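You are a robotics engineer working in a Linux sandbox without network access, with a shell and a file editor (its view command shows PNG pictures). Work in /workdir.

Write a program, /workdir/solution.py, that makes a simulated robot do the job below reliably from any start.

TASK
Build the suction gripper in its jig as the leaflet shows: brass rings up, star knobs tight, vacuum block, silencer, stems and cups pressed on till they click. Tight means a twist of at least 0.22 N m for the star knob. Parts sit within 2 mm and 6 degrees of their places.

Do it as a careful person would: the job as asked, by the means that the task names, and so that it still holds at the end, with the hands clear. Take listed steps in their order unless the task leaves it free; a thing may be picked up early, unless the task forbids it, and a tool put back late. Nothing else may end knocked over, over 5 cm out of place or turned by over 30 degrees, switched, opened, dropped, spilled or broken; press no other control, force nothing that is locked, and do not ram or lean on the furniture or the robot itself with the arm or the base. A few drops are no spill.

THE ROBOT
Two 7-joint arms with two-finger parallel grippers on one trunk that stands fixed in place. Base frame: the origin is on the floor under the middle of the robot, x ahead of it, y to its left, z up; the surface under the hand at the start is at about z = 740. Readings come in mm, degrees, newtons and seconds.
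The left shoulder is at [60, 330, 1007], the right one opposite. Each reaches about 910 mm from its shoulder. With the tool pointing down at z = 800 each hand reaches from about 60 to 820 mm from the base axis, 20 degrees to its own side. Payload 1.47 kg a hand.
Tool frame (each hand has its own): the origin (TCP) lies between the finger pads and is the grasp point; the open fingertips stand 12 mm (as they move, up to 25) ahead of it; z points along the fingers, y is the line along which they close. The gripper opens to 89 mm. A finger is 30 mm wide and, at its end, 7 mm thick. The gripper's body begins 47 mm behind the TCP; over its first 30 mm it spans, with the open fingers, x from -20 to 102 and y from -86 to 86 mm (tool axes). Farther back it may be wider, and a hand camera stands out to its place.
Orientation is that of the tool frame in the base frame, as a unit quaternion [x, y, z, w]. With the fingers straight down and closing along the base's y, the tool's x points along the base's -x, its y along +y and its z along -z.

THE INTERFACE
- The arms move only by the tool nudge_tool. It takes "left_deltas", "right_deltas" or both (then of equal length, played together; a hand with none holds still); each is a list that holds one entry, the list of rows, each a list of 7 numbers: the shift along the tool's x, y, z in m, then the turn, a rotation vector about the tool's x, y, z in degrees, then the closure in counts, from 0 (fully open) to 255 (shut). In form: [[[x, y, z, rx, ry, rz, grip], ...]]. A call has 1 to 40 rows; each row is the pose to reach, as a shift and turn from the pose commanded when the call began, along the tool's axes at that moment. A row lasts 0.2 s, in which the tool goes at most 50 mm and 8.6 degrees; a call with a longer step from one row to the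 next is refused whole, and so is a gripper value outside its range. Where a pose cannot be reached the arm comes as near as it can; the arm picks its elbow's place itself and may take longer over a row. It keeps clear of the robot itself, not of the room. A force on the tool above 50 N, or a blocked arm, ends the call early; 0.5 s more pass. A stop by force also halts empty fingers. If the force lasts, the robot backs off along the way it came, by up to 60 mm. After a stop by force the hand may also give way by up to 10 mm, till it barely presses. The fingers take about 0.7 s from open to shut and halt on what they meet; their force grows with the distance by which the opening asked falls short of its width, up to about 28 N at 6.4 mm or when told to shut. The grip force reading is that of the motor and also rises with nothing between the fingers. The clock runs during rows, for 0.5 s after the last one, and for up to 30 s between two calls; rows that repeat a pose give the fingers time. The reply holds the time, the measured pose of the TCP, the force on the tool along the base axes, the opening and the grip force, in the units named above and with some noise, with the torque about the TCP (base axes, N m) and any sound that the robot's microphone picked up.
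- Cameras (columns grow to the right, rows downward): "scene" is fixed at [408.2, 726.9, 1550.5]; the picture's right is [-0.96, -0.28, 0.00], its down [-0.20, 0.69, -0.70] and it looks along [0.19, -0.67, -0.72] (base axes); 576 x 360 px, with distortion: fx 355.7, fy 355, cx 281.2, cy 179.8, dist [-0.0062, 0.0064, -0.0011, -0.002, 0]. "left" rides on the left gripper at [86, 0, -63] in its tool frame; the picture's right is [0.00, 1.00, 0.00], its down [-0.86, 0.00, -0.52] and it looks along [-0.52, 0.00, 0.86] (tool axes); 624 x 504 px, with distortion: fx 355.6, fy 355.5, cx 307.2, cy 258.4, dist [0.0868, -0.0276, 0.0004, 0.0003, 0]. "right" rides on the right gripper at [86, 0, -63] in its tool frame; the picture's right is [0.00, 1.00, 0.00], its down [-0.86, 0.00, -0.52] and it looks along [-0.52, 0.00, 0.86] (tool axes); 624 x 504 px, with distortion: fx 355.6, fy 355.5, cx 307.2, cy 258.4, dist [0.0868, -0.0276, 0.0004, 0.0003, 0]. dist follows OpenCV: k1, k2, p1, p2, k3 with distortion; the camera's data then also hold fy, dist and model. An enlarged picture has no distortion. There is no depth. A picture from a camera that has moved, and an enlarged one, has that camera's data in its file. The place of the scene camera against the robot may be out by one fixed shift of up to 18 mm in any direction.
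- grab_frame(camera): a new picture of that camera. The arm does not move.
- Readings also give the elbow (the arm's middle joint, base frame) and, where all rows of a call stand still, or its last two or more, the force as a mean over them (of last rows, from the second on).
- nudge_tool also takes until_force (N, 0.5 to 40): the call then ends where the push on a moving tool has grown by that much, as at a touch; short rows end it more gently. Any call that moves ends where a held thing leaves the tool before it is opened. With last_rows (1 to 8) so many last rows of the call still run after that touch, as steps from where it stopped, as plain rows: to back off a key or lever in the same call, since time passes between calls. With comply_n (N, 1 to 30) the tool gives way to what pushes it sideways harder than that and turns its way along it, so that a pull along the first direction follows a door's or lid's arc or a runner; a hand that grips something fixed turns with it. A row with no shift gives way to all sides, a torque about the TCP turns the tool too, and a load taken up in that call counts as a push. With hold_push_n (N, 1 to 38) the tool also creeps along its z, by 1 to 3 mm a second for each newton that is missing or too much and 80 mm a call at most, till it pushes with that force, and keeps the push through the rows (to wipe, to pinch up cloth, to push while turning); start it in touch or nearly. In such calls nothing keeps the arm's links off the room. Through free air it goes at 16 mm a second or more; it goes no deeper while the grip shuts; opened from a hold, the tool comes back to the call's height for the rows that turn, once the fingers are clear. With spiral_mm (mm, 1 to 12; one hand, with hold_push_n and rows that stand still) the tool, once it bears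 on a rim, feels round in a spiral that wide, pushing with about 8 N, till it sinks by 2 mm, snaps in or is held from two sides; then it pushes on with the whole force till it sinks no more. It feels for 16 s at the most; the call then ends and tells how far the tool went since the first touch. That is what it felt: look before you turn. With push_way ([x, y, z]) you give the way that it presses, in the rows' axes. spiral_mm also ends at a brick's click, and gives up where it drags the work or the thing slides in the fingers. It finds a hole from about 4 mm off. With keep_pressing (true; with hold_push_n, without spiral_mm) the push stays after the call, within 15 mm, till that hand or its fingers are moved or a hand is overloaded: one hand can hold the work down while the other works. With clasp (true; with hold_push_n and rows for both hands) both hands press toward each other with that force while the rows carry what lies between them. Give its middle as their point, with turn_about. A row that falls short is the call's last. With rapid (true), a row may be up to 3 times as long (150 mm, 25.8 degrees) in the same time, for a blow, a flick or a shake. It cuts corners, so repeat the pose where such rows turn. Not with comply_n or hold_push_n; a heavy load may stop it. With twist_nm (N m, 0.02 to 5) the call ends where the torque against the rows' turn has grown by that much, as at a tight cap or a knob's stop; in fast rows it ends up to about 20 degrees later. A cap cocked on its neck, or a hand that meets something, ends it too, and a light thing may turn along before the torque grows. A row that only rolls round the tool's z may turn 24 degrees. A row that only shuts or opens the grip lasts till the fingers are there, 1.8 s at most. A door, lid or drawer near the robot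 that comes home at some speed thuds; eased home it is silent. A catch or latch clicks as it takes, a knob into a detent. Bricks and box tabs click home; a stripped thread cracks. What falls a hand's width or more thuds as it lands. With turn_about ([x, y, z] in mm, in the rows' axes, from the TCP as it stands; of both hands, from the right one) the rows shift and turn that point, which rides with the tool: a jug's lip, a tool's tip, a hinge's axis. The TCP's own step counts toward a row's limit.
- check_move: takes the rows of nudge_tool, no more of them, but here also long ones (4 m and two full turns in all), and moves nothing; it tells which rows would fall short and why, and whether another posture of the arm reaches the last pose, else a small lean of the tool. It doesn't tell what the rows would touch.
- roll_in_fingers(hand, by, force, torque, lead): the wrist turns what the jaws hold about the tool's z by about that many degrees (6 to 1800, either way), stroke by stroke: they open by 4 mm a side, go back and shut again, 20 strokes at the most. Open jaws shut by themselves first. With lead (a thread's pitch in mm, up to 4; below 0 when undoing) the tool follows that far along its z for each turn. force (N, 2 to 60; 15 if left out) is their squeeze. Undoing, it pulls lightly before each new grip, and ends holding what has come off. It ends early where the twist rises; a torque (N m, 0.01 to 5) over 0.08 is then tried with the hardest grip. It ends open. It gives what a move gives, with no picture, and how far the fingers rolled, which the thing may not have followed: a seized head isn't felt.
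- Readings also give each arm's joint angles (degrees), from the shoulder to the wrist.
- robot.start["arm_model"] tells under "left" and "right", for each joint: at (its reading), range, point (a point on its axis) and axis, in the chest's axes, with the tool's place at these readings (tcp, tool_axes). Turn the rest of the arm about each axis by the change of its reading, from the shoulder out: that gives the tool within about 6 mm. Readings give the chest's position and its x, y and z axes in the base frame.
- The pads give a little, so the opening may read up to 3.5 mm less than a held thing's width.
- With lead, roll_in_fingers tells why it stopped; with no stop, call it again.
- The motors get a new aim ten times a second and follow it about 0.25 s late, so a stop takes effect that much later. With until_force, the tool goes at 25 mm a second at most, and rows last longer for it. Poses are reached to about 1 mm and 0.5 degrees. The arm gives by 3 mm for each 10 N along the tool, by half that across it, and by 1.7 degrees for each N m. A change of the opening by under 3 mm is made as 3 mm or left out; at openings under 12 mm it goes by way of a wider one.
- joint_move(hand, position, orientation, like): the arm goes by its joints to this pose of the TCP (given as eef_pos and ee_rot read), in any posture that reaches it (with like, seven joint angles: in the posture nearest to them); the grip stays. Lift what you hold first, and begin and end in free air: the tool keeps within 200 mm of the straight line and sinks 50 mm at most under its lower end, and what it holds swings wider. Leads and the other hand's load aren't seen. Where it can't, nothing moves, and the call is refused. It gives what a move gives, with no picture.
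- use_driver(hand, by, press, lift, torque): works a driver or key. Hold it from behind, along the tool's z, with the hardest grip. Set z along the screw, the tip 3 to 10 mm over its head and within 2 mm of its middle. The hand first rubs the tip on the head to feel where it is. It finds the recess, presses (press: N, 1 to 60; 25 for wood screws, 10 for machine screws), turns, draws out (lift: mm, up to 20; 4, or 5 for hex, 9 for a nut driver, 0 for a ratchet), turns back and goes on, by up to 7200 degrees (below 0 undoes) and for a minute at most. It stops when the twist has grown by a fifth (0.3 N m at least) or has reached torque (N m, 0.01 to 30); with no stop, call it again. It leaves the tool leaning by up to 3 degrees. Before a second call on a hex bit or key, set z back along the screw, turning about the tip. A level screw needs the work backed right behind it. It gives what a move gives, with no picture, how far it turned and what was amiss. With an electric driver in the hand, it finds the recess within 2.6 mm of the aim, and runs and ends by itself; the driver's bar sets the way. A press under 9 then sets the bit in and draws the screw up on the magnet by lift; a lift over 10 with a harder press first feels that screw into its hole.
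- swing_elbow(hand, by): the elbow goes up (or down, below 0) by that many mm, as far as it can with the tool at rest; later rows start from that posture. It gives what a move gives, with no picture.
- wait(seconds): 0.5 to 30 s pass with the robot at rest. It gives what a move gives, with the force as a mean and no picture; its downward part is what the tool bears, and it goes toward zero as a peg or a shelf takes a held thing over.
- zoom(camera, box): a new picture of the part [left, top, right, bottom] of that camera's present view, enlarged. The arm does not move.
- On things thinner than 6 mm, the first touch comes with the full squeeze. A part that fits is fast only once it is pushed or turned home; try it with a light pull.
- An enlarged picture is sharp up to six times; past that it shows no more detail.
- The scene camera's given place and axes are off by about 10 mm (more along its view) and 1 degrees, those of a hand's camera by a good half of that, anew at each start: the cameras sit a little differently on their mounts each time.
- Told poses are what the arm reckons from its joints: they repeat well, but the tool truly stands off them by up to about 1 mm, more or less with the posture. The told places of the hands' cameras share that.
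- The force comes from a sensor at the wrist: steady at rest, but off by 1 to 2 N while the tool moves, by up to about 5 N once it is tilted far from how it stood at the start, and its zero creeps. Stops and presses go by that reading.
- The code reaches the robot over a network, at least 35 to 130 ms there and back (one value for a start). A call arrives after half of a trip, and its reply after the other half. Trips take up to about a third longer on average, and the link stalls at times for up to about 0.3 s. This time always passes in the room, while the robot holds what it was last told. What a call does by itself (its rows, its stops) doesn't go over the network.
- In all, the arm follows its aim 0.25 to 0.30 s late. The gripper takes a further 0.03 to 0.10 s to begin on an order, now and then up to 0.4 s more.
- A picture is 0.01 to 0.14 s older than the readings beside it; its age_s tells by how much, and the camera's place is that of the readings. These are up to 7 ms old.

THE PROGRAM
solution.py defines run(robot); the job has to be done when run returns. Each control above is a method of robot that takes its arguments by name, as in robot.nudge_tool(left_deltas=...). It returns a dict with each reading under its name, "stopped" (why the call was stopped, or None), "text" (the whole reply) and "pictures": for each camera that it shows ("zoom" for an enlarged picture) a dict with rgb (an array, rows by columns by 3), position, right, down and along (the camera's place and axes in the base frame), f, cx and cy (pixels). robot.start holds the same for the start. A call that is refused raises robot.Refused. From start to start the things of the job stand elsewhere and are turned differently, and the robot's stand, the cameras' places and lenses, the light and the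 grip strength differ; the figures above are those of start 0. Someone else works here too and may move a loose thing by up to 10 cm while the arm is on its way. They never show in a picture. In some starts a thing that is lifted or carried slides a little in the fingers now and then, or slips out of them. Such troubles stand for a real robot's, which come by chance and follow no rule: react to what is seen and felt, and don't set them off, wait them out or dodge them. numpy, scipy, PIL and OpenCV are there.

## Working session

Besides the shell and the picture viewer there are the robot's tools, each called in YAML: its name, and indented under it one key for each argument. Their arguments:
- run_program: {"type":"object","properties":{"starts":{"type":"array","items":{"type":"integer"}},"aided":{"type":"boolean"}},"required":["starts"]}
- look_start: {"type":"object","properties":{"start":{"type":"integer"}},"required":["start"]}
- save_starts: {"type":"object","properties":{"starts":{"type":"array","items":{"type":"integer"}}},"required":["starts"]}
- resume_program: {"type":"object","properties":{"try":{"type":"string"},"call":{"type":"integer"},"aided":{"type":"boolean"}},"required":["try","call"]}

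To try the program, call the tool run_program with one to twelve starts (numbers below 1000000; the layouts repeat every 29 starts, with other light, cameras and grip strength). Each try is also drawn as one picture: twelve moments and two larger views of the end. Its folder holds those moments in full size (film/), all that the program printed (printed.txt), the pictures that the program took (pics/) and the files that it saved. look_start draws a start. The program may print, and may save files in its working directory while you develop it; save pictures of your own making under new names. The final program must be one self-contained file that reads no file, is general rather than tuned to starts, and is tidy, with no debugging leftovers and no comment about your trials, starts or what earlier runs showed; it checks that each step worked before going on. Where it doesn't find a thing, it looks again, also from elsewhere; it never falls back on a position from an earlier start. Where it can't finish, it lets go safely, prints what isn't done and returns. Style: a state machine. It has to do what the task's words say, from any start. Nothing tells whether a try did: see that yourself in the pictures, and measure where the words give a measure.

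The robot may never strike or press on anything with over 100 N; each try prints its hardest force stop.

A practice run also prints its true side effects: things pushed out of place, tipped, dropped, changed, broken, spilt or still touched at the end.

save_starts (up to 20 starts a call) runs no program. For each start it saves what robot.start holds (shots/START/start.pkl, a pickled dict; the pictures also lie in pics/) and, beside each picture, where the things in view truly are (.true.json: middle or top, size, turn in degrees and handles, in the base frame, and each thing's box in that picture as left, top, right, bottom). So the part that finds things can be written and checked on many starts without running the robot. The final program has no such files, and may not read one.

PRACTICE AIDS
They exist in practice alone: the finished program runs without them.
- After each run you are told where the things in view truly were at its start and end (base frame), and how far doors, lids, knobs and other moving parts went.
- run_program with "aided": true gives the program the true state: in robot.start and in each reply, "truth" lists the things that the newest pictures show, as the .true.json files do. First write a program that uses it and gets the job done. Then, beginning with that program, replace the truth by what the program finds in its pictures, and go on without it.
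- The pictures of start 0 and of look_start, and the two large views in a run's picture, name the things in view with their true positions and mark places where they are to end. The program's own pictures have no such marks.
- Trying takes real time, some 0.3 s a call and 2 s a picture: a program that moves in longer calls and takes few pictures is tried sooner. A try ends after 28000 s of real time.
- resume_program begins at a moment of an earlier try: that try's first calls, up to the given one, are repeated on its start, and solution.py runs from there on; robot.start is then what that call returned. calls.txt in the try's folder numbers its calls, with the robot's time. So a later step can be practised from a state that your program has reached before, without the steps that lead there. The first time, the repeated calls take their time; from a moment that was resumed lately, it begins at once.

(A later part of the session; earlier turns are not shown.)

```bash
cd /workdir; sed -e 's/ J \[[^]]*\]//' -e 's/  */ /g' -e 's/ err \[[^]]*\]//' -e 's/^ [0-9.]* #[0-9]* r //' -e 's/stopped in row.*hand)//' runs/020_start1/log.txt | awk '/===/{print ""; print; next} {sub(/^bear_down /,""); printf "%s | ", $0}' | cut -c1-1700
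```

```text
__init__ [540.7 -34.6 920.8] F [-1.2 1.1 0.3] op 18.0  | 
=== opening 10
move_fingers [540.7 -34.6 920.8] F [-1.3 1.2 0.2] op 10.4  | run [539.2 -35. 884. ] F [-1. 0.9 0.4] op 10.4  | run [539.6 -34.7 879.3] F [-1.4 1. 1.9] op 10.4 : TOUCH | [539.2 -35. 879.2] F [-0.6 1. 3.4] op 10.4  | [539.4 -35. 878.8] F [-0.5 0.8 5.8] op 10.1  | [539.4 -35. 878.9] F [0. 1.1 7.1] op 10.1  | [539.6 -35.3 878.8] F [-0.8 1.2 9.8] op 10.1  | [539.9 -35. 878.8] F [-0.9 0.6 11.2] op 10.1  | [539.8 -35.1 878.6] F [-1.2 0.8 13.7] op 10.1  | [539.7 -35.2 878.6] F [-1.3 0.9 16.1] op 10.1  | [539.7 -35.1 878.2] F [-0.2 0.2 18. ] op 10.1  | [539.5 -35.5 878.1] F [ 0.5 1.3 19.1] op 10.1  | [539.5 -35.2 877.9] F [-0.3 0. 22.2] op 10.1  | [539.2 -35.6 877.8] F [ 1.3 1.5 22.4] op 10.1  | [539.1 -35.5 877.7] F [ 0.6 0.1 25.3] op 10.4  | [539. -35.4 877.7] F [ 3.3 1.3 27.4] op 10.8 heard: snap | ease [536.9 -36.3 878.3] F [ 4.4 4.3 10.5] op 10.1  | ease [535.4 -36.9 878.1] F [2. 2.1 5.4] op 10.1  | ease [534.8 -37.2 878.2] F [0.8 1.9 3.3] op 10.1  | ease [534. -37.7 878.3] F [-1.3 0.9 1. ] op 10.4  | run [539.3 -35.5 903.2] F [-1.1 0.9 0.1] op 10.4  | 
=== opening 10
move_fingers [539.2 -35.5 902.9] F [-1.2 0.9 0.2] op 10.4  | run [539.5 -35.4 883.1] F [-0.9 0.8 0.4] op 10.4  | run [540.2 -35.1 878.4] F [-1.7 0.7 1.8] op 10.4 : TOUCH | [539.9 -35.2 878.3] F [-0.8 0.8 3.7] op 10.1  | [540.3 -35.3 878.1] F [-0.2 0.8 5.6] op 10.1  | [540.3 -35.3 878. ] F [0.1 0.9 7.2] op 10.1  | [540.5 -35.3 878. ] F [-1. 0.2 10.1] op 10.1  | [540.5 -35.3 878. ] F [-0.5 0.3 12.3] op 10.1  | [540.6 -35.4 878. ] F [-1.4 1. 13.7] op 10.1  | [540.6 -35.2 878. ] F [-0.8 0. 16.1] op 10.4  | [540.6 -35.4 878. ] F [-0.7 0.8 18.5] op 10.4  | [540.5 -35.2 878. ] F [-0.2 -0.1 20.8] op 10.4  | [540.4 -35.4 878. ] F [ 0.4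 1. 23.2] op 10.4  | [540.2 -35.3 878. ] F [ 1.9 0.6 24.2] op 10.8  | [540. -35.3 878. ] F [ 2.8 0.9 26.5] op 10.8  | [539.9 -35.4 878.1] F [ 3.4 1. 28.9] op 10.8  | [539.2 -34.6 877.8] F [ 3.1 2. 31.4] op 10.1  | [539.1 -34.6 877.8] F [ 2.1 1.5 34.2] op 10.4  | [538.7 -34.4 877.8] F [ 4.8 1.9 34.5] op 10.1  | [538.4 -34.3 877.7] F [ 5.9 1.9 36.7] op 10.4  | [538.3 -34.3 877.7] F [ 4.7 1.1 39.7] op 10.4  | [538. -34.4 877.8] F [ 7.2 2.3 41.3] op 10.4  | [538. -34.1 878. ] F [ 8. 1.4 43.6] op 10.8  | ease [534.1 -35.8 878.3] F [ 8.6 4.4 15.9] op 10.1  | ease [531.6 -36.9 878.4] F [3.7 2.4 7.6] op 10.1  | ease [531.1 -37.3 878.4] F [1. 1.6 3.7] op 10.1  | ease [530.6 -37.5 878.2] F [0.7 1.3 3. ] op 10.1  | ease [530.3 -37.7 878.3] F [-1.2 0.5 1.3] op 10.1  | run [538.7 -34.9 903.2] F [-0.8 0.8 0.2] op 10.1  | 
=== opening 18
move_fingers [538.8 -34.9 903.2] F [-0.8 0.8 0.3] op 18.0  | run [538.9 -34.7 882.6] F [-0.8 1.1 0.6] op 18.0  | run [539.9 -35.5 878.5] F [-1. 0.6 1.5] op 18.0 : TOUCH | [540.3 -35.5 878.2] F [-0.7 0.4 3.4] op 18.0  | [540.3 -35.6 878.1] F [-0.2 0.5 4.6] op 18.0  | [540.6 -35.5 877.8] F [-1.3 -0.1 7.6] op 18.0  | [540.6 -35.7 877.8] F [-1.6 0.6 10. ] op 18.0  | [540.6 -35.7 877.8] F [-1.4 0.6 12.4] op 18.0  | [540.4 -35.7 877.8] F [-0.4 0.9 13.2] op 18.0  | [540.5 -35.7 877.7] F [-1.6 0.2 16.2] op 18.4  | [540.4 -35.6 877.7] F [-1.1 0.2 18.7] op 18.4  | [540.1 -35.7 877.7] F [ 1.7 1.6 20.4] op 18.4  | [540.1 -35.7 877.7] F [ 0.7 0.9 23.4] op 18.7  | [540.1 -35.5 877.8] F [ 1.6 1.1 24.3] op 18.7  | [539.9 -35.5 877.8] F [ 1.8 1.1 26.6] op 18.7  | [539.8 -35.5 877.8] F [ 2.1 1.1 29.1] op 19.1  | [539.7 -35.5 877.8] F [ 2.6 1.2 31.2] op 19.1  | ease [536.6 -37.3 878.3] F [-0.4 1.1 1.3] op 18.0 : the held thing left the tool; the commanded pose is now the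 measured one | run [539. -35.4 903.4] F [-0.8 0.9 0.1] op 18.0  | 
=== opening 0
move_fingers [539.1 -35.3 903.5] F [-0.9 0.9 0. ] op 0.0  | run [538.9 -35.3 883.7] F [-0.7 0.7 0.6] op 0.0  | run [539.4 -34.8 877.5] F [-1.4 1. 1.9] op 0.0 : TOUCH | [539.1 -35. 877.5] F [-0.4 1.2 3.1] op 0.0  | [539.5 -35.1 877.2] F [0. 1.1 5.3] op 0.0  | [539.8 -35. 877.1] F [-1.1 0.5 7.6] op 0.0  | [539.9 -35. 877.1] F [-0.9 0.6 10.2] op 0.0  | [539.8 -35. 877.2] F [-0.4 0.6 12.4] op 0.0  | [539.9 -35. 877.1] F [-0.9 0.3 13.9] op 0.0  | [539.9 -35. 877.2] F [-0.5 0.2 16.1] op 0.0  | [539.8 -35.1 877.2] F [-0.2 0.2 18.4] op 0.0  | [539.8 -35.1 877.2] F [ 0.2 0.2 20.8] op 0.0  | [539.7 -35.2 877.2] F [ 0.7 0.4 23.2] op 0.0  | [539.5 -35.2 877.2] F [ 1.6 0.6 25.5] op 0.0  | [539.3 -35.3 877.3] F [ 2.8 1.2 26.7] op 0.0  | [539.3 -35.7 877.4] F [ 3.6 1.6 29. ] op 0.0  | [539.1 -35.7 877.4] F [ 4.2 1.6 31.2] op 0.0  | ease [537.2 -36.6 877.4] F [ 5.8 4. 11.3] op 0.0  | ease [535.4 -37.2 877.5] F [2.2 2.4 6.2] op 0.0  | ease [534.5 -37.5 877.5] F [0.5 0.8 3.3] op 0.0  | ease [533.9 -37.5 877.5] F [0.8 0.4 2.9] op 0.0  | ease [533.6 -37.4 877.5] F [-1. 1.1 1.3] op 0.0  | run [538.9 -35.2 904.4] F [-1. 0.7 0.3] op 0.0  | 
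```

```bash
cd /workdir && wc -l src/*.py tmp/hook.py && cat src/g_task.py
```

```text
   189 src/a_geom.py
   189 src/b_models.py
   509 src/c_vision.py
   219 src/d_arm.py
   115 src/e_bench.py
   353 src/f_plan.py
   407 src/g_task.py
    91 tmp/hook.py
  2072 total


# ------------------------------------------------------------------ the job

HOVER = 22.0
PRESS_LIMIT = 42.0
TIGHT, THREAD_PITCH = 0.3, 1.25
MOST_SETBACKS, MOST_STATES = 40, 400


class State(Enum):
    SURVEY = auto()
    CHOOSE = auto()
    SEARCH = auto()
    PICK = auto()
    SET_DOWN = auto()
    INSERT = auto()
    INSPECT = auto()
    FASTEN = auto()
    REVIEW = auto()
    RECOVER = auto()
    FINISH = auto()


def overhead(x, y):
    """The tool pose that has the camera looking straight down on a point of the bench."""
    return pointing((x, y, TABLE + 410), -UP, -Y) @ inv(MOUNT)


def misfit(pose, place, kind):
    """How far a part is from a place: sideways and upward in mm, and its lean and its turn in degrees."""
    offset = pose[:3, 3] - place[:3, 3]
    spin = abs(wrap(heading(pose[:, 0]) - heading(place[:, 0]), 180)) if kind.keyed else 0.0
    return np.hypot(*offset[:2]), offset[2], angle_between(pose[:3, 2], place[:3, 2]), spin


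class Builder:
    """The state machine; the method named after a state does its work and returns the next state."""

    def __init__(self, robot):
        self.robot = robot
        self.hands = [Hand(robot, side) for side in ('right', 'left')]
        self.bench = Bench()
        self.planner = Planner(self.bench, self.hands)
        self.hand = self.hands[0]
        self.seat = self.carry = self.touch = self.lost_at = self.trouble = None
        self.setbacks = self.vain_searches = 0

    def run(self):
        state = State.SURVEY
        for _ in range(MOST_STATES):
            if state is State.FINISH:
                break
            try:
                state = getattr(self, state.name.lower())()
            except (Setback, self.robot.Refused) as trouble:
                self.trouble, self.setbacks = trouble, self.setbacks + 1
                state = State.RECOVER if self.setbacks < MOST_SETBACKS else State.FINISH
        self.finish()

    # -------------------------------------------------------------- getting about

    def travel(self, hand, pose, swivel=0.0):
        """Bring the hand to a pose in free air, with the other one out of its way."""
        for other in self.hands:
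            if other is not hand and not other.parked:
                self.park(other)
        self.hand, hand.parked = hand, False
        self.drive(hand, pose, swivel)

    def park(self, hand):
        self.drive(hand, overhead(380, 450 * np.sign(SHOULDER[hand.side][1])), 0.0)
        hand.parked = True

    def drive(self, hand, pose, swivel):
        goal = solve_arm(hand.side, pose, swivel)[0][0]
        if np.abs(goal - hand.joints).max() < 25 and np.linalg.norm(vector(inv(hand.aim) @ pose)) < 8:
            return
        legs, refusals = self.planner.route(hand, goal), 0
        while legs:
            if hand.jump(pose if len(legs) == 1 else arm_frames(hand.side, legs[0])[0], legs[0]):
                legs.pop(0)
            elif hand.stopped or refusals == 3:
                raise Setback('the arm did not get through')
            else:
                refusals += 1
                legs.insert(0, (hand.joints + legs[0]) / 2)

    def register(self, views, hiders=()):
        """Tie the pictures to the jig; gives the move from the bench's frame to the one that the arm now tells."""
        bench = self.bench
        drift = fit([bench.jig, *bench.built], views[:1], (1.5, 1.5, 1.5, 0.25, 0.25, 0.25), 3.0, [*hiders, *bench.loose])
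        for view in views:
            view.rebase(inv(drift))
        hiders = [Thing(t.kind, inv(drift) @ t.pose) for t in hiders]
        if bench.built:
            move = fit(bench.built, views, (1.0, 1.0, 0.001, 0.001, 0.001, 0.4), 2.5, [bench.jig, *hiders])
            for part in bench.built:
                part.pose = move @ part.pose
        return drift

    # -------------------------------------------------------------- finding things

    def find_jig(self):
        views = [hand.first_view for hand in self.hands]
        for point in ((550, 0), (550, -200), (450, 200), None):
            found = [jig for view in views for jig in search(JIG, UPRIGHT, [view], [], lambda p: p[:, 0] > 200, tries=2)]
            jig = max(found, key=lambda t: t.quality, default=None)
            if jig and jig.quality > 0.3:
                return jig
            if point:
                self.travel(self.hand, overhead(*point))
                views = [self.hand.look()]
        raise Setback('the jig is not to be seen')

    def survey(self):
        """Calibrate both cameras on the jig, and map the bench from above."""
        bench, wide, overheads = self.bench, [], []
        bench.jig, places = self.find_jig(), []
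        middle = bench.jig.pose[:3, 3]
        for hand in self.hands:
            outward, side = unit((middle - SHOULDER[hand.side]) * [1, 1, 0]), np.sign(SHOULDER[hand.side][1])
            way, views = unit(0.27 * outward - UP), []
            for roll in (-135, -45, 45, 135):
                self.travel(hand, pointing(middle - 245 * way, way, outward) @ turn(z=roll))
                views.append(hand.look())
            for y in middle[1] + side * np.array([10, 225, 435]):
                self.travel(hand, overhead(middle[0] + 10, y))
                views.append(hand.look())
                overheads += [views[-1], *(hand.zoom(views[-1], (middle[0] + x, y, TABLE), 320) for x in (-100, 130))]
            hand.camera.correction = np.eye(4)
            places.append(calibrate(hand.camera, views[:5], bench.jig))
            if places[-1].quality < 0.6:
                raise Setback('the camera could not be calibrated on the jig')
            wide += views
        bench.jig.pose = places[0].pose @ small(vector(inv(places[0].pose) @ places[1].pose) / 2)
        bench.map_out(wide)
        bench.find(overheads)
        return State.SEARCH

    def search(self):
        """Look for the missing parts: around the place where one was lost, and then all over the bench."""
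        bench = self.bench
        start = bench.jig.centre if self.lost_at is None else self.lost_at
        points = grid(np.linspace(bench.mat[0, 0] + 100, bench.mat[1, 0] + 40, 3), np.linspace(*bench.mat[:, 1] + (20, -20), 5), [TABLE])
        points = [start * [1, 1, 0] + TABLE * UP] * 2 + sorted(points, key=lambda p: np.linalg.norm(p - start))
        used = []
        for i, point in enumerate(points):
            if not any(map(bench.missing, PARTS)):
                break
            stop, hand = self.planner.viewpoint(point, 360, used if i < 2 or self.vain_searches else ())
            if stop:
                self.travel(hand, stop.pose, stop.swivel)
                views = hand.study(point, 300)
                used = [-views[0].pose[:3, 2]]
                bench.confirm(views[1:], point, 200)
                for kind in filter(bench.missing, PARTS):
                    self.follow_up(hand, views, kind)
        self.lost_at = None
        self.vain_searches += any(map(bench.missing, PARTS))
        return State.CHOOSE

    def follow_up(self, hand, views, kind):
        """Enlarge the places where the pictures may show a missing part, and take in those that do."""
        bench, checked = self.bench, []
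        for suspect in bench.suspects(kind, views, 4):
            point, radius = suspect.centre, kind.shape.radius
            if len(checked) < 4 and bench.is_new(suspect) and all(np.linalg.norm(point - p) > radius for p in checked):
                checked.append(point)
                close = hand.zoom(views[0], point, 2 * radius + 30)
                best = max([locate(suspect, [close], bench.things()), *bench.suspects(kind, [close], 1)], key=lambda t: t.quality)
                if best.quality > CERTAIN and bench.is_new(best):
                    bench.loose.append(best)

    def choose(self):
        """Take up the next step of the leaflet."""
        bench = self.bench
        self.seat = seat = next((seat for seat in bench.seats if not seat.done), None)
        if seat is None:
            return State.REVIEW
        if seat.part:
            return State.INSPECT
        if not any(part.kind is seat.kind for part in bench.loose):
            return State.SEARCH if self.vain_searches < 3 else State.FINISH
        self.carry = (seat.kind is ARM and self.planner.clearing()) or self.planner.next_carry(seat)
        if self.carry:
            return State.PICK
        self.lost_at = next(part.centre for part in bench.loose if part.kind is seat.kind)
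        bench.loose = [part for part in bench.loose if part.kind is not seat.kind]
        self.vain_searches += 1
        return State.SEARCH

    # -------------------------------------------------------------- carrying

    def pick(self):
        """Look at the part from close by, take it and lift it."""
        bench, hand, part, take = self.bench, self.carry.hand, self.carry.part, self.carry.take
        self.touch, self.lost_at = take.pose, part.centre
        self.travel(hand, take.before, take.swivel)
        hand.move_fingers(take.opening)
        bench.confirm(hand.study(part.centre, 2 * part.shape.radius + 40), part.centre, 90)
        if part not in bench.loose:
            return State.SEARCH
        move = part.pose @ inv(take.target)
        pose = move @ take.pose
        if np.linalg.norm(vector(inv(take.pose) @ pose)) > 8 or not self.planner.still_free(take, pose, part):
            return State.CHOOSE
        hand.glide(pose @ shift(z=-32), 120)
        hand.glide(pose, 25, until_force=7)
        if np.linalg.norm(hand.pose[:3, 3] - pose[:3, 3]) > 2.5:
            bench.loose.remove(part)
            raise Setback('the fingers met something on their way to the part')
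        hand.move_fingers(part.kind.grip_opening)
        bench.loose.remove(part)
        if not take.width - 3.5 < hand.opening < take.width + 2.5:
            raise Setback('the fingers did not close on the part as they should')
        slack = vector(inv(hand.pose) @ pose)
        hand.held = Held(part.kind, shift(slack[0], 0, slack[2]) @ inv(pose) @ part.pose, part.kind.grip_opening + 1.2)
        self.lost_at = None
        hand.step(*(take.after - take.pose)[:3, 3], speed=80)
        return State.INSERT if self.carry.seat else State.SET_DOWN

    def regard_held(self, hand, views):
        """Measure how the part now sits between the fingers."""
        held, tool = hand.held, views[0].tool
        part = Thing(held.kind, tool @ held.offset)
        turns = [turn(*tool[:3, 1] * a) for a in np.arange(-8, 9) * min(4, 100 / part.shape.radius)]
        slid = sharpen(part, views[1], turns, grid(np.arange(-8, 8.1, 0.8), [0], np.arange(-8, 8.1, 2)) @ tool[:3, :3].T)
        options = []
        for start, spread, favour in ((part, (0.7, 0.3, 0.4, 0.5, 2, 0.5), 0.06), (slid, (2, 0.3, 2, 0.5, 4, 0.5), 0.0)):
            seen = Thing(held.kind, fit([start], views, spread, 1.5, axes=tool) @ start.pose)
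            options.append((judge(seen, views[1])[0] + favour, seen.pose))
        quality, pose = max(options, key=lambda option: option[0])
        if quality < 0.35:
            raise Setback('the part does not sit in the fingers as it should')
        held.offset = inv(tool) @ pose

    def tool_for(self, hand, place):
        """The tool pose nearest to the present one that has the held part at a place, or an equal one."""
        now = hand.aim @ hand.held.offset
        spin = vector(inv(place) @ now)[5]
        return place @ turn(z=180 * round(spin / 180) if hand.held.kind.keyed else spin) @ inv(hand.held.offset)

    def let_go(self, hand, opening):
        hand.held = None
        hand.move_fingers(opening)
        hand.step(z=LIFT, speed=100)

    def set_down(self):
        """Lay the held part on a free spot."""
        hand, leave = self.hand, self.carry.leave
        self.touch, kind = leave.pose, hand.held.kind
        self.travel(hand, leave.before, leave.swivel)
        hand.glide(raised(leave.pose, 15), 100)
        hand.glide(raised(leave.pose, -3), 15, until_force=3)
        part = Thing(kind, leave.target)
        self.let_go(hand, leave.opening)
        self.bench.loose.append(part)
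        return State.CHOOSE

    def line_up(self, hand, seat):
        """The tool pose that brings the held part into its seat, from a look at both."""
        bench, kind = self.bench, seat.kind
        part = Thing(kind, hand.pose @ hand.held.offset)
        mouth = bench.place_of(seat)[:3, 3] + kind.entry * UP
        views = hand.study((mouth + part.centre) / 2, 2 * min(kind.shape.radius, 60) + 45)
        self.regard_held(hand, views)
        drift = self.register(views, [Thing(kind, hand.pose @ hand.held.offset)])
        if seat.parent:
            parent, lean = seat.parent.part, 1.5 if seat.parent.kind is STEM else 0.001
            hiders = [Thing(kind, views[0].tool @ hand.held.offset), *bench.things(parent)]
            parent.pose = fit([parent], views, (0.7, 0.7, 0.001, lean, lean, 0.3), 1.5, hiders) @ parent.pose
        return self.tool_for(hand, drift @ raised(bench.place_of(seat), kind.proud))

    def insert(self):
        """Lower the held part into its seat, by eye and then by feel, and let it go."""
        hand, seat, leave = self.hand, self.seat, self.carry.leave
        self.touch, goal, depth = leave.pose, leave.pose, seat.kind.entry - seat.kind.proud
        self.travel(hand, leave.before, leave.swivel)
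        hand.clicked = False
        for _ in range(3):
            for _ in range(3):
                hand.glide(raised(goal, depth + HOVER), 80)
                goal, before = self.line_up(hand, seat), goal
                if np.linalg.norm(vector(inv(before) @ goal)) < 4:
                    break
            hand.glide(raised(goal, depth + 3), 60)
            hand.glide(raised(goal, -1.5), 12, until_force=4)
            entered = hand.pose[2, 3] - goal[2, 3] < min(depth - 4, 1.5) and depth > 4
            if entered or hand.feel_way_in() and hand.pose[2, 3] - goal[2, 3] < np.clip(depth - 4, 2.5, 5):
                seat.part = Thing(seat.kind, raised(self.bench.place_of(seat), seat.kind.proud))
                seat.fastened = hand.clicked or not seat.kind.proud
                self.let_go(hand, leave.opening)
                return State.INSPECT
            hand.step(z=8, speed=40)
        raise Setback('the part does not go into its seat')

    # -------------------------------------------------------------- fastening and checking

    def inspect(self):
        """See from above whether the part stands in its seat."""
        bench, seat = self.bench, self.seat
        part, kind = seat.part, seat.kind
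        stop, hand = self.planner.from_above(apply(part.pose, kind.top * UP), kind.work_opening, part)
        if stop is None:
            raise Setback('there is no room over the part')
        self.travel(hand, stop.before, stop.swivel)
        hand.move_fingers(kind.work_opening)
        views = hand.study(part.centre, 2 * kind.shape.radius + 30)
        seat.part = None
        drift = self.register(views, [part])
        place, others = bench.place_of(seat), bench.things()
        seen = seated(part, views, others)
        if seen.quality < 0.3:
            self.lost_at = part.centre
            return State.SEARCH
        aside, above, lean, spin = misfit(seen.pose, place, kind)
        if aside > 2.5 or above > kind.proud + 4 or lean > 8 or spin > 5:
            bench.loose.append(seen)
            return State.CHOOSE
        seat.part = seen
        self.touch = shift(*apply(drift @ seen.pose, kind.top * UP) - apply(part.pose, kind.top * UP)) @ stop.pose
        seat.done = seat.fastened and above < 2
        return State.CHOOSE if seat.done else State.FASTEN

    def fasten(self):
        """Screw a knob tight, or press a part on till it clicks."""
        hand, seat = self.hand, self.seat
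        seat.tries += 1
        if seat.tries > 4:
            return State.FINISH
        seat.fastened = self.screw(hand, self.touch) if seat.kind is KNOB else self.press(hand, self.touch)
        if seat.fastened:
            seat.part.pose[2, 3] = self.bench.place_of(seat)[2, 3]
        hand.glide(raised(self.touch, 42), 100)
        return State.INSPECT

    def screw(self, hand, pose):
        hand.glide(raised(pose, 20), 100)
        if not hand.glide(pose, 25, until_force=7):
            raise Setback('the fingers met something on their way to the knob')
        for _ in range(6):
            hand.read(self.robot.roll_in_fingers(hand=hand.side, by=720, force=30, torque=TIGHT, lead=THREAD_PITCH))
            hand.aim_fingers(hand.opening)
            if 'rose to the torque' in hand.text:
                return True
            height = max(hand.pose[2, 3], pose[2, 3] - KNOB.proud - 1)
            hand.glide(pointing((*pose[:2, 3], height), -UP, hand.pose[:3, 0]))
        return False

    def press(self, hand, pose):
        hand.glide(raised(pose, 5), 80)
        unloaded = hand.force
        hand.glide(raised(pose, -5), 10, until_force=3)
        hand.bear_down(unloaded, PRESS_LIMIT, 14)
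        clicked = hand.clicked
        hand.step(z=0.3 * max(hand.force[2] - unloaded[2], 0) + 8, speed=30)
        return clicked

    def review(self):
        """Look the finished gripper over; a part that no longer shows in its seat is taken up again."""
        bench = self.bench
        stop, hand = self.planner.viewpoint(bench.jig.centre + 50 * UP, 330)
        self.travel(hand, stop.pose, stop.swivel)
        views = hand.study(bench.jig.centre + 50 * UP, 240)
        self.register(views)
        for seat in bench.seats:
            quality, share = judge(seat.part, views[1], bench.things(seat.part))
            seat.done = bool(share < 0.6 or quality > 0.25 or seat.reviewed)
            seat.reviewed = True
        return State.FINISH if all(seat.done for seat in bench.seats) else State.CHOOSE

    # -------------------------------------------------------------- when something goes wrong

    def recover(self):
        """Get the hand free and empty, and go on from what the cameras then show."""
        hand, bench = self.hand, self.bench
        if self.touch is not None and not isinstance(self.trouble, Dropped):
            self.planner.failed.append(self.touch)
        self.touch = None
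        if isinstance(self.trouble, Dropped) and hand.held:
            self.lost_at, hand.held = apply(hand.pose @ hand.held.offset, hand.held.kind.shape.centre), None
        if not hand.held:
            hand.move_fingers(min(hand.opening + 12, FULL_OPENING))
        if hand.pose[2, 3] < TABLE + 180:
            hand.step(z=40, speed=60)
        if hand.held:
            self.carry = self.planner.unloading(hand)
            return State.SET_DOWN if self.carry else State.FINISH
        return State.SURVEY if bench.mat is None else State.SEARCH

    def finish(self):
        """Let go safely, draw back and tell what is left undone."""
        for hand in self.hands:
            try:
                if hand.held:
                    hand.glide(shift(z=TABLE + 25 - hand.pose[2, 3]) @ hand.aim, 25, until_force=4)
                    self.let_go(hand, FULL_OPENING)
                self.park(hand)
            except (Setback, self.robot.Refused) as trouble:
                print(f'The {hand.side} hand could not draw back: {trouble}')
        undone = [seat.kind.name for seat in self.bench.seats if not seat.done]
        print('Not done: ' + ', '.join(undone) if undone else 'The suction gripper is built.')


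def run(robot):
    Builder(robot).run()
```

```bash
cd /workdir && cat src/d_arm.py tmp/hook.py tmp/ed.py mk.sh lg.sh cl.sh
```

```text
# ------------------------------------------------------------------ arms

SHOULDER = {'left': np.array([60.0, 330.0, 1007.0]), 'right': np.array([60.0, -330.0, 1007.0])}
SPIN = {'left': -1, 'right': 1}
LINKS = np.array([(0, 0, 0), (0, 0, 0), (0, 0, 0), (52.5, 0, 293), (-77.5, 0, 342.5), (0, 0, 0), (-76, 0, 97)])
FLANGE = shift(z=149.8) @ turn(z=180)
JOINT_LOW = np.array([-175, -116, -175, -3, -175, -95, -175])
JOINT_HIGH = np.array([175, 118, 175, 181, 175, 178, 175])
FULL_OPENING = 88.9
GIVE = np.array([0.22, 0.22, 0.5])
BRACE_FROM = 12.0


def solve_arm(side, poses, swivel=0.0):
    """Joint angles for tool poses, with the elbow swung outward by `swivel`, and the room left to the limits."""
    poses = np.asarray(poses).reshape(-1, 4, 4)
    shoulder, spin, z = SHOULDER[side], SPIN[side], poses[:, :3, 2]
    upper, lower = np.linalg.norm(LINKS[3]), np.linalg.norm(LINKS[4])
    base = poses[:, :3, 3] - (LINKS[6, 2] + FLANGE[2, 3]) * z
    wrist = base - 38 * unit(base - shoulder)
    for _ in range(14):
        reach, line, before = np.linalg.norm(wrist - shoulder, axis=1), unit(wrist - shoulder), wrist
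        span = np.clip(reach, 60, upper + lower - 0.01)
        above = unit(UP - line * line[:, 2:])
        bend = above * np.cos(np.radians(swivel)) - spin * np.cross(above, line) * np.sin(np.radians(swivel))
        along = (upper ** 2 - lower ** 2 + span ** 2) / (2 * span)
        elbow = shoulder + line * along[:, None] + bend * np.sqrt(np.maximum(upper ** 2 - along ** 2, 0))[:, None]
        axis4, way = np.cross(bend, line), unit(wrist - elbow)
        axis5 = (way * LINKS[4, 2] - np.cross(axis4, way) * LINKS[4, 0]) / lower
        axis6 = unit(np.cross(axis5, z))
        offset = np.cross(axis6, z)
        wrist = base - LINKS[6, 0] * offset
    way = unit(elbow - shoulder)
    axis3 = (way * LINKS[3, 2] - np.cross(axis4, way) * LINKS[3, 0]) / upper
    lean = np.where(dot(axis3, line * [1, 1, 0]) > 0, 1, -1)
    azimuth = np.arctan2(lean * axis3[:, 1], lean * axis3[:, 0])
    axis2 = np.c_[-np.sin(azimuth), np.cos(azimuth), 0 * azimuth]

    def angle(a, b, axis):
        return np.degrees(np.arctan2(dot(np.cross(a, b), axis), dot(a, b)))

    joints = np.c_[spin * np.degrees(azimuth), angle(UP, axis3, axis2), spin * angle(axis2, axis4, axis3),
                   (angle(axis3, axis5, axis4) + 90) % 360 - 90, spin * angle(axis4, axis6, axis5),
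                   angle(axis5, z, axis6), spin * angle(offset, -poses[:, :3, 0], z)]
    room = np.minimum(joints - JOINT_LOW, JOINT_HIGH - joints).min(1)
    room = np.minimum.reduce([room, (648 - reach) / 1.5, (reach - 205) / 2, joints[:, 5] - 5])
    return joints, np.where(np.linalg.norm(wrist - before, axis=1) < 0.5, room, -1)


def arm_frames(side, joints):
    """The tool's pose, the elbow and the wrist at these joint angles."""
    pose, origins = shift(*SHOULDER[side]), []
    for i, (link, angle) in enumerate(zip(LINKS, joints)):
        pose = pose @ shift(*link) @ (turn(y=angle) if i % 2 else turn(z=SPIN[side] * angle))
        origins.append(pose[:3, 3])
    return pose @ FLANGE, origins[3], origins[5]


def pointing(position, way, camera_side):
    """The tool pose with the fingers along `way` and the camera toward `camera_side`."""
    z = unit(way)
    y = unit(np.cross(z, camera_side))
    pose = shift(*position)
    pose[:3, :3] = np.array([np.cross(y, z), y, z]).T
    return pose


def raised(pose, height):
    return shift(z=height) @ pose


class Setback(Exception):
    """A step did not go as planned."""


class Dropped(Setback):
    """The held part is no longer between the fingers."""


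@dataclass
class Held:
    """A part between the fingers, at `offset` in the tool frame."""
    kind: Kind
    offset: np.ndarray
    least_opening: float


class Hand:
    """One arm: its readings, the pose that it was last told to reach, and its camera."""

    def __init__(self, robot, side):
        self.robot, self.side = robot, side
        self.camera = Camera()
        self.bias = np.zeros(3)
        self.closure = 0.0
        self.held = None
        self.parked = False
        self.clicked = False
        self.read(robot.start)
        self.first_view = self.view_of(robot.start['pictures'][side])

    def read(self, reply, expected=None):
        """Take in a reply; `expected` is where the call should have brought the tool."""
        side = self.side
        self.pose = shift(*(np.array(reply[side + '_eef_pos']) + self.bias))
        self.pose[:3, :3] = Rotation.from_quat(reply[side + '_ee_rot']).as_matrix()
        self.joints = np.array(reply[side + '_joint angles'])
        self.force = np.array(reply[side + '_force'])
        self.opening = reply[side + '_opening']
        self.stopped = reply['stopped'] or ''
        self.text = reply['text']
        self.clicked |= any(line.startswith('heard') and ('snap' in line or 'click' in line) for line in self.text.splitlines())
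        miss = None if expected is None or self.stopped else vector(inv(expected) @ self.pose)
        if miss is None or np.linalg.norm(miss) > 2.5:
            self.aim = self.pose.copy()
        else:
            self.aim = expected @ small(0.25 * miss)

    def check_hold(self):
        if self.held and (self.opening < self.held.least_opening or 'left the tool' in self.stopped):
            raise Dropped('a part slipped out of the fingers')

    def follow(self, poses, **options):
        """Run the tool through poses that lie one row apart; says whether it got to the end."""
        for start in range(0, len(poses), 40):
            chunk, back = poses[start:start + 40], inv(self.aim)
            rows = [[*(vector(back @ pose) * [1e-3, 1e-3, 1e-3, 1, 1, 1]).tolist(), self.closure] for pose in chunk]
            self.read(self.robot.nudge_tool(**{self.side + '_deltas': [rows]}, **options), chunk[-1])
            self.check_hold()
            if self.stopped:
                return False
        return True

    def glide(self, goal, speed=150.0, **options):
        """Move in a straight line, at so many mm a second."""
        way = vector(inv(self.aim) @ goal)
        count = int(max(1, np.ceil(np.linalg.norm(way[:3]) / (0.2 * speed)), np.ceil(np.linalg.norm(way[3:]) / 8)))
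        return self.follow([self.aim @ small(way * min(i / count, 1)) for i in range(1, count + 2)], **options)

    def step(self, x=0.0, y=0.0, z=0.0, **options):
        """Shift the tool's aim along the base's axes."""
        return self.glide(shift(x, y, z) @ self.aim, **options)

    def bear_down(self, unloaded, force, travel, brace=np.zeros(2)):
        """Push down in small steps till something clicks or the force or the travel is reached.

        Under load the arm swings away from its shoulder, so each step draws it back; past BRACE_FROM
        the tool also pushes sideways, by `brace` for each further newton.
        """
        self.clicked, start = False, self.pose[:3, 3].copy()
        back = 0.5 * unit((SHOULDER[self.side] - start)[:2])
        for _ in range(40):
            load, gone = self.force - unloaded, self.pose[:3, 3] - start
            if self.clicked or load[2] > force or -gone[2] > travel or np.hypot(*gone[:2]) > 4:
                break
            excess = load[:2] + brace * max(load[2] + 2 - BRACE_FROM, 0)
            if not self.follow([shift(*np.clip(0.2 * excess, -1.5, 1.5) + back * (load[2] > 1), -1.8) @ self.aim] * 3):
                break

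    def ease(self, unloaded):
        """Give way to the load till the tool barely presses."""
        for _ in range(5):
            load = self.force - unloaded
            if np.linalg.norm(load) < 2.5:
                break
            self.follow([shift(*load * GIVE) @ self.aim] * 3)
        self.aim = self.pose.copy()

    def feel_round(self):
        """Push down lightly and feel round till the held part sinks in."""
        self.follow([self.aim] * 2, hold_push_n=10, spiral_mm=3, push_way=(-self.aim[2, :3]).tolist())

    def jump(self, goal, joints):
        """Move by the joints, into the given posture."""
        try:
            reply = self.robot.joint_move(hand=self.side, position=(goal[:3, 3] - self.bias).tolist(), like=joints.tolist(),
                                          orientation=Rotation.from_matrix(goal[:3, :3]).as_quat().tolist())
        except self.robot.Refused:
            return False
        self.read(reply, goal)
        self.check_hold()
        return not self.stopped

    def aim_fingers(self, opening):
        """Set the opening that the next rows ask for."""
        self.closure = float(np.clip(255 * (1 - opening / FULL_OPENING), 0, 255))

    def move_fingers(self, opening):
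        self.aim_fingers(opening)
        self.follow([self.aim] * 2)

    def view_of(self, picture):
        view = View(picture, self.camera, self.opening)
        change = view.tool[:3, 3] - self.pose[:3, 3]
        if np.linalg.norm(change) < 4:
            self.bias += change
            self.pose, self.aim = shift(*change) @ self.pose, shift(*change) @ self.aim
        if view.wide:
            self.camera.learn_colour(view.rgb)
        return view

    def look(self):
        return self.view_of(self.robot.grab_frame(camera=self.side)['pictures'][self.side])

    def zoom(self, view, point, size):
        """An enlarged picture, `size` mm high, of a point that the view shows."""
        local = apply(inv(view.pose), point)
        frame = np.array(view.rgb.shape[1::-1])
        half = np.clip(size / 2 * view.focal[0] / local[2], frame[1] / 12, frame[1] / 2 - 1) * frame / frame[1]
        middle = np.clip(view.pixels(local), half, frame - half)
        box = [int(edge) for edge in (*(middle - half), *(middle + half))]
        return self.view_of(self.robot.zoom(camera=self.side, box=box)['pictures']['zoom'])

    def study(self, point, size):
        """A whole picture and an enlarged one of the point."""
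        wide = self.look()
        return [wide, self.zoom(wide, point, size)]


# ---- development hooks (not part of the final program)
import pickle as _pk, time as _tm, sys as _sys, resource as _rs, traceback as _tb
np.set_printoptions(suppress=True,precision=1,linewidth=220)
_LOG=open('log.txt','w'); _N=[0]; _T0=_tm.time(); _NOW=[0]; _TRUTH=[[]]; _B=[None]; _CALLS=[0]
def log(*a): print(*a,file=_LOG,flush=True)
def _dump(B): return dict(mat=B.mat,things=[(t.kind.name,t.pose,t.quality) for t in B.things() if t not in B.built],seats=[(None if s.part is None else s.part.pose,s.fastened,s.done) for s in B.seats])
_vo=Hand.view_of
def _view_of(self,p):
    v=_vo(self,p); v.number=_N[0]
    ok,enc=cv2.imencode('.png',p['rgb'],[cv2.IMWRITE_PNG_COMPRESSION,2])
    _pk.dump(dict(pic={k:x for k,x in p.items() if k!='rgb'},enc=enc,side=self.side,opening=self.opening,pose=self.pose,bias=self.bias.copy(),corr=self.camera.correction,mat=self.camera.mat,joints=self.joints,
        held=None if not self.held else (self.held.kind.name,self.held.offset),bench=None if _B[0] is None else _dump(_B[0].bench),truth=_TRUTH[0]),open(f'v{_N[0]:03d}.pkl','wb'))
    log('      view',_N[0],self.side,'zoom' if 'dist' not in p else ''); _N[0]+=1
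    return v
Hand.view_of=_view_of
_rd=Hand.read
def _read(self,r,expected=None):
    _rd(self,r,expected); _NOW[0]=r['time_s']
    fr=_sys._getframe(1); names=[]
    while fr and len(names)<5:
        names.append(fr.f_code.co_name); fr=fr.f_back
    extra=[l for l in r['text'].split('\n') if not l.startswith(('time_s','left','right','chest','truth','stops so far'))]
    extra=' '.join(extra).replace("; the commanded pose now lies on the row's line, as far along as the tool got",'').replace('the force on the tool changed by as much as was asked','TOUCH')
    e='' if expected is None else f'err {(self.pose-expected)[:3,3]}'
    log('   ',r['time_s'],f'#{_CALLS[0]}',self.side[0],[n for n in names if n not in('follow','glide','step','jump')][0],self.pose[:3,3],e,'F',self.force,'op',self.opening,'J',self.joints.round().astype(int),extra)
Hand.read=_read
def _near(kind,p):
    T=[t for t in _TRUTH[0] if t['name']==kind.name]
    if not T: return ''
    t=min(T,key=lambda t:np.linalg.norm(np.array(t['centre'])-p))
    return f"truth d {np.array(t['centre'])-p} tilt {t['tilt']}"
def _desc(c):
    t,l=c.take,c.leave
    return f"{c.part.kind.name} {c.hand.side[0]} at {c.part.centre.round()} q {c.part.quality:.2f} tilt {angle_between(t.pose[:3,2],-UP):.0f} w {t.span:.0f}/{t.opening:.0f} sw {t.swivel} cost {t.cost:.1f} least {t.least} -> {'seat' if c.seat else 'SPOT'} {l.target[:3,3].round()} tilt {angle_between(l.pose[:3,2],-UP):.0f} op {l.opening:.0f} sw {l.swivel} cost {l.cost:.1f}"
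def _wrap_state(name):
    f=getattr(Builder,name)
    def g(self):
        _B[0]=self; c0=_tm.process_time()
        log(f'STATE {name} t={_NOW[0]} call {_CALLS[0]} real={_tm.time()-_T0:.0f} cpu={c0:.0f} rss={_rs.getrusage(0).ru_maxrss//1024}',_desc(self.carry) if name=='pick' else repr(self.trouble) if name=='recover' else '')
        _pk.dump(dict(bench=_dump(self.bench),cams={h.side:(h.camera.correction,h.camera.mat,h.bias,h.parked) for h in self.hands}),open(f's{_CALLS[0]:04d}_{name}.pkl','wb')) if name in('choose','search') else None
        try: r=f(self)
        except (Setback,self.robot.Refused) as e: log('SETBACK',repr(e)); raise
        except Exception: log('CRASH',_tb.format_exc()); raise
        if name in('survey','search'): log('  FOUND',{k.name:self.bench.missing(k) for k in PARTS if self.bench.missing(k)},' '.join(f'{t.kind.name[-4:]}:{t.quality:.2f}' for t in self.bench.things()))
        if STOP and STOP(self,name,r): _pk.dump(_dump(self.bench),open('bench.pkl','wb')); return State.FINISH
        return r
    setattr(Builder,name,g)
for _s in State: _wrap_state(_s.name.lower())
_rh=Builder.regard_held
def _regard(self,hand,views):
    o=hand.held.offset; k=hand.held.kind
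    try: _rh(self,hand,views)
    finally:
        n=hand.held.offset; t=Thing(k,views[0].tool@n)
        log('  HELD',k.name,'shift',apply(n,k.shape.centre)-apply(o,k.shape.centre),'turn',vector(n@inv(o))[3:],'q %.2f'%judge(t,views[1])[0],_near(k,t.centre))
Builder.regard_held=_regard
_rg=Builder.register
def _register(self,views,hiders=()):
    d=_rg(self,views,hiders); J=self.bench.jig.pose
    log('  DRIFT',vector(inv(J)@d@J).round(2).tolist(),'q %.2f'%judge(self.bench.jig,views[0],self.bench.things(self.bench.jig)+list(hiders))[0],'beam',vector(inv(J@self.bench.seats[0].pose)@self.bench.seats[0].part.pose) if self.bench.seats[0].part else '')
    return d
Builder.register=_register
_mf=misfit
def misfit(pose,place,kind):
    r=_mf(pose,place,kind); log('  MISFIT',kind.name,np.array(r)); return r
_se=seated
def seated(*a):
    r=_se(*a); log('  SEATED q %.2f'%r.quality,_near(r.kind,r.centre)); return r
_cf=Bench.confirm
def _confirm(self,views,point,reach):
    b=[(t,t.centre) for t in self.loose]; _cf(self,views,point,reach)
    log('  CONFIRM',' | '.join(f"{t.kind.name} {'GONE' if t not in self.loose else ''} q {t.quality:.2f} moved {np.linalg.norm(t.centre-c):.1f} {_near(t.kind,t.centre)}" for t,c in b if t not in self.loose or np.linalg.norm(t.centre-c)>0))
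Bench.confirm=_confirm
class _Robot:
    def __init__(s,r): s._r=r
    def __getattr__(s,n):
        a=getattr(s._r,n)
        if n in('start','Refused'): return a
        def f(**k):
            _CALLS[0]+=1
            try: r=a(**k)
            except s._r.Refused as e: log('    REFUSED',n,str(e)[:300]); raise
            t=r.get('truth')
            if t: _TRUTH[0]=t if isinstance(t,list) else t['things']
            return r
        return f
STOP=None
def run(robot):
    Builder(_Robot(robot)).run()
def sub(f,a,b,n=1):
    f='/workdir/src/'+f; s=open(f).read(); assert s.count(a)>=1,(f,a); open(f,'w').write(s.replace(a,b) if n==0 else s.replace(a,b,n))
def between(f,a,b,new):
    f='/workdir/src/'+f; s=open(f).read(); i=s.index(a); j=s.index(b,i) if b else len(s); open(f,'w').write(s[:i]+new+s[j:])
A,M,V,D,B,P,G='a_geom.py b_models.py c_vision.py d_arm.py e_bench.py f_plan.py g_task.py'.split()
#!/bin/bash
# mk.sh [extra files]: development build
cd /workdir && cat src/[a-z]_*.py tmp/hook.py "$@" > solution.py && python3 -m py_compile solution.py
#!/bin/bash
# lg.sh run_start : digest
grep -vE "^    |^      view|STATE (choose|inspect|insert|fasten|set_down)" /workdir/runs/$1/log.txt | sed -e 's/ real=[0-9]* cpu=[0-9]* rss=[0-9]*//' -e 's/  */ /g' | cut -c1-${2:-200}
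#!/bin/bash
# cl.sh run pattern count [skip]: compact log from the first match on
awk -v pat="$2" '$0~pat{p=1} p' /workdir/runs/$1/log.txt | grep -v ' view ' | sed -e 's/ real=[0-9]* cpu=[0-9]* rss=[0-9]*//' -e 's/  */ /g' -e 's/ J \[[^]]*\]//' -e 's/; the commanded pose is now the measured one//' -e 's/ stopped in row [0-9]* ([a-z]* hand)//' | tail -n +${4:-1} | head -$3 | cut -c1-${W:-260}
```

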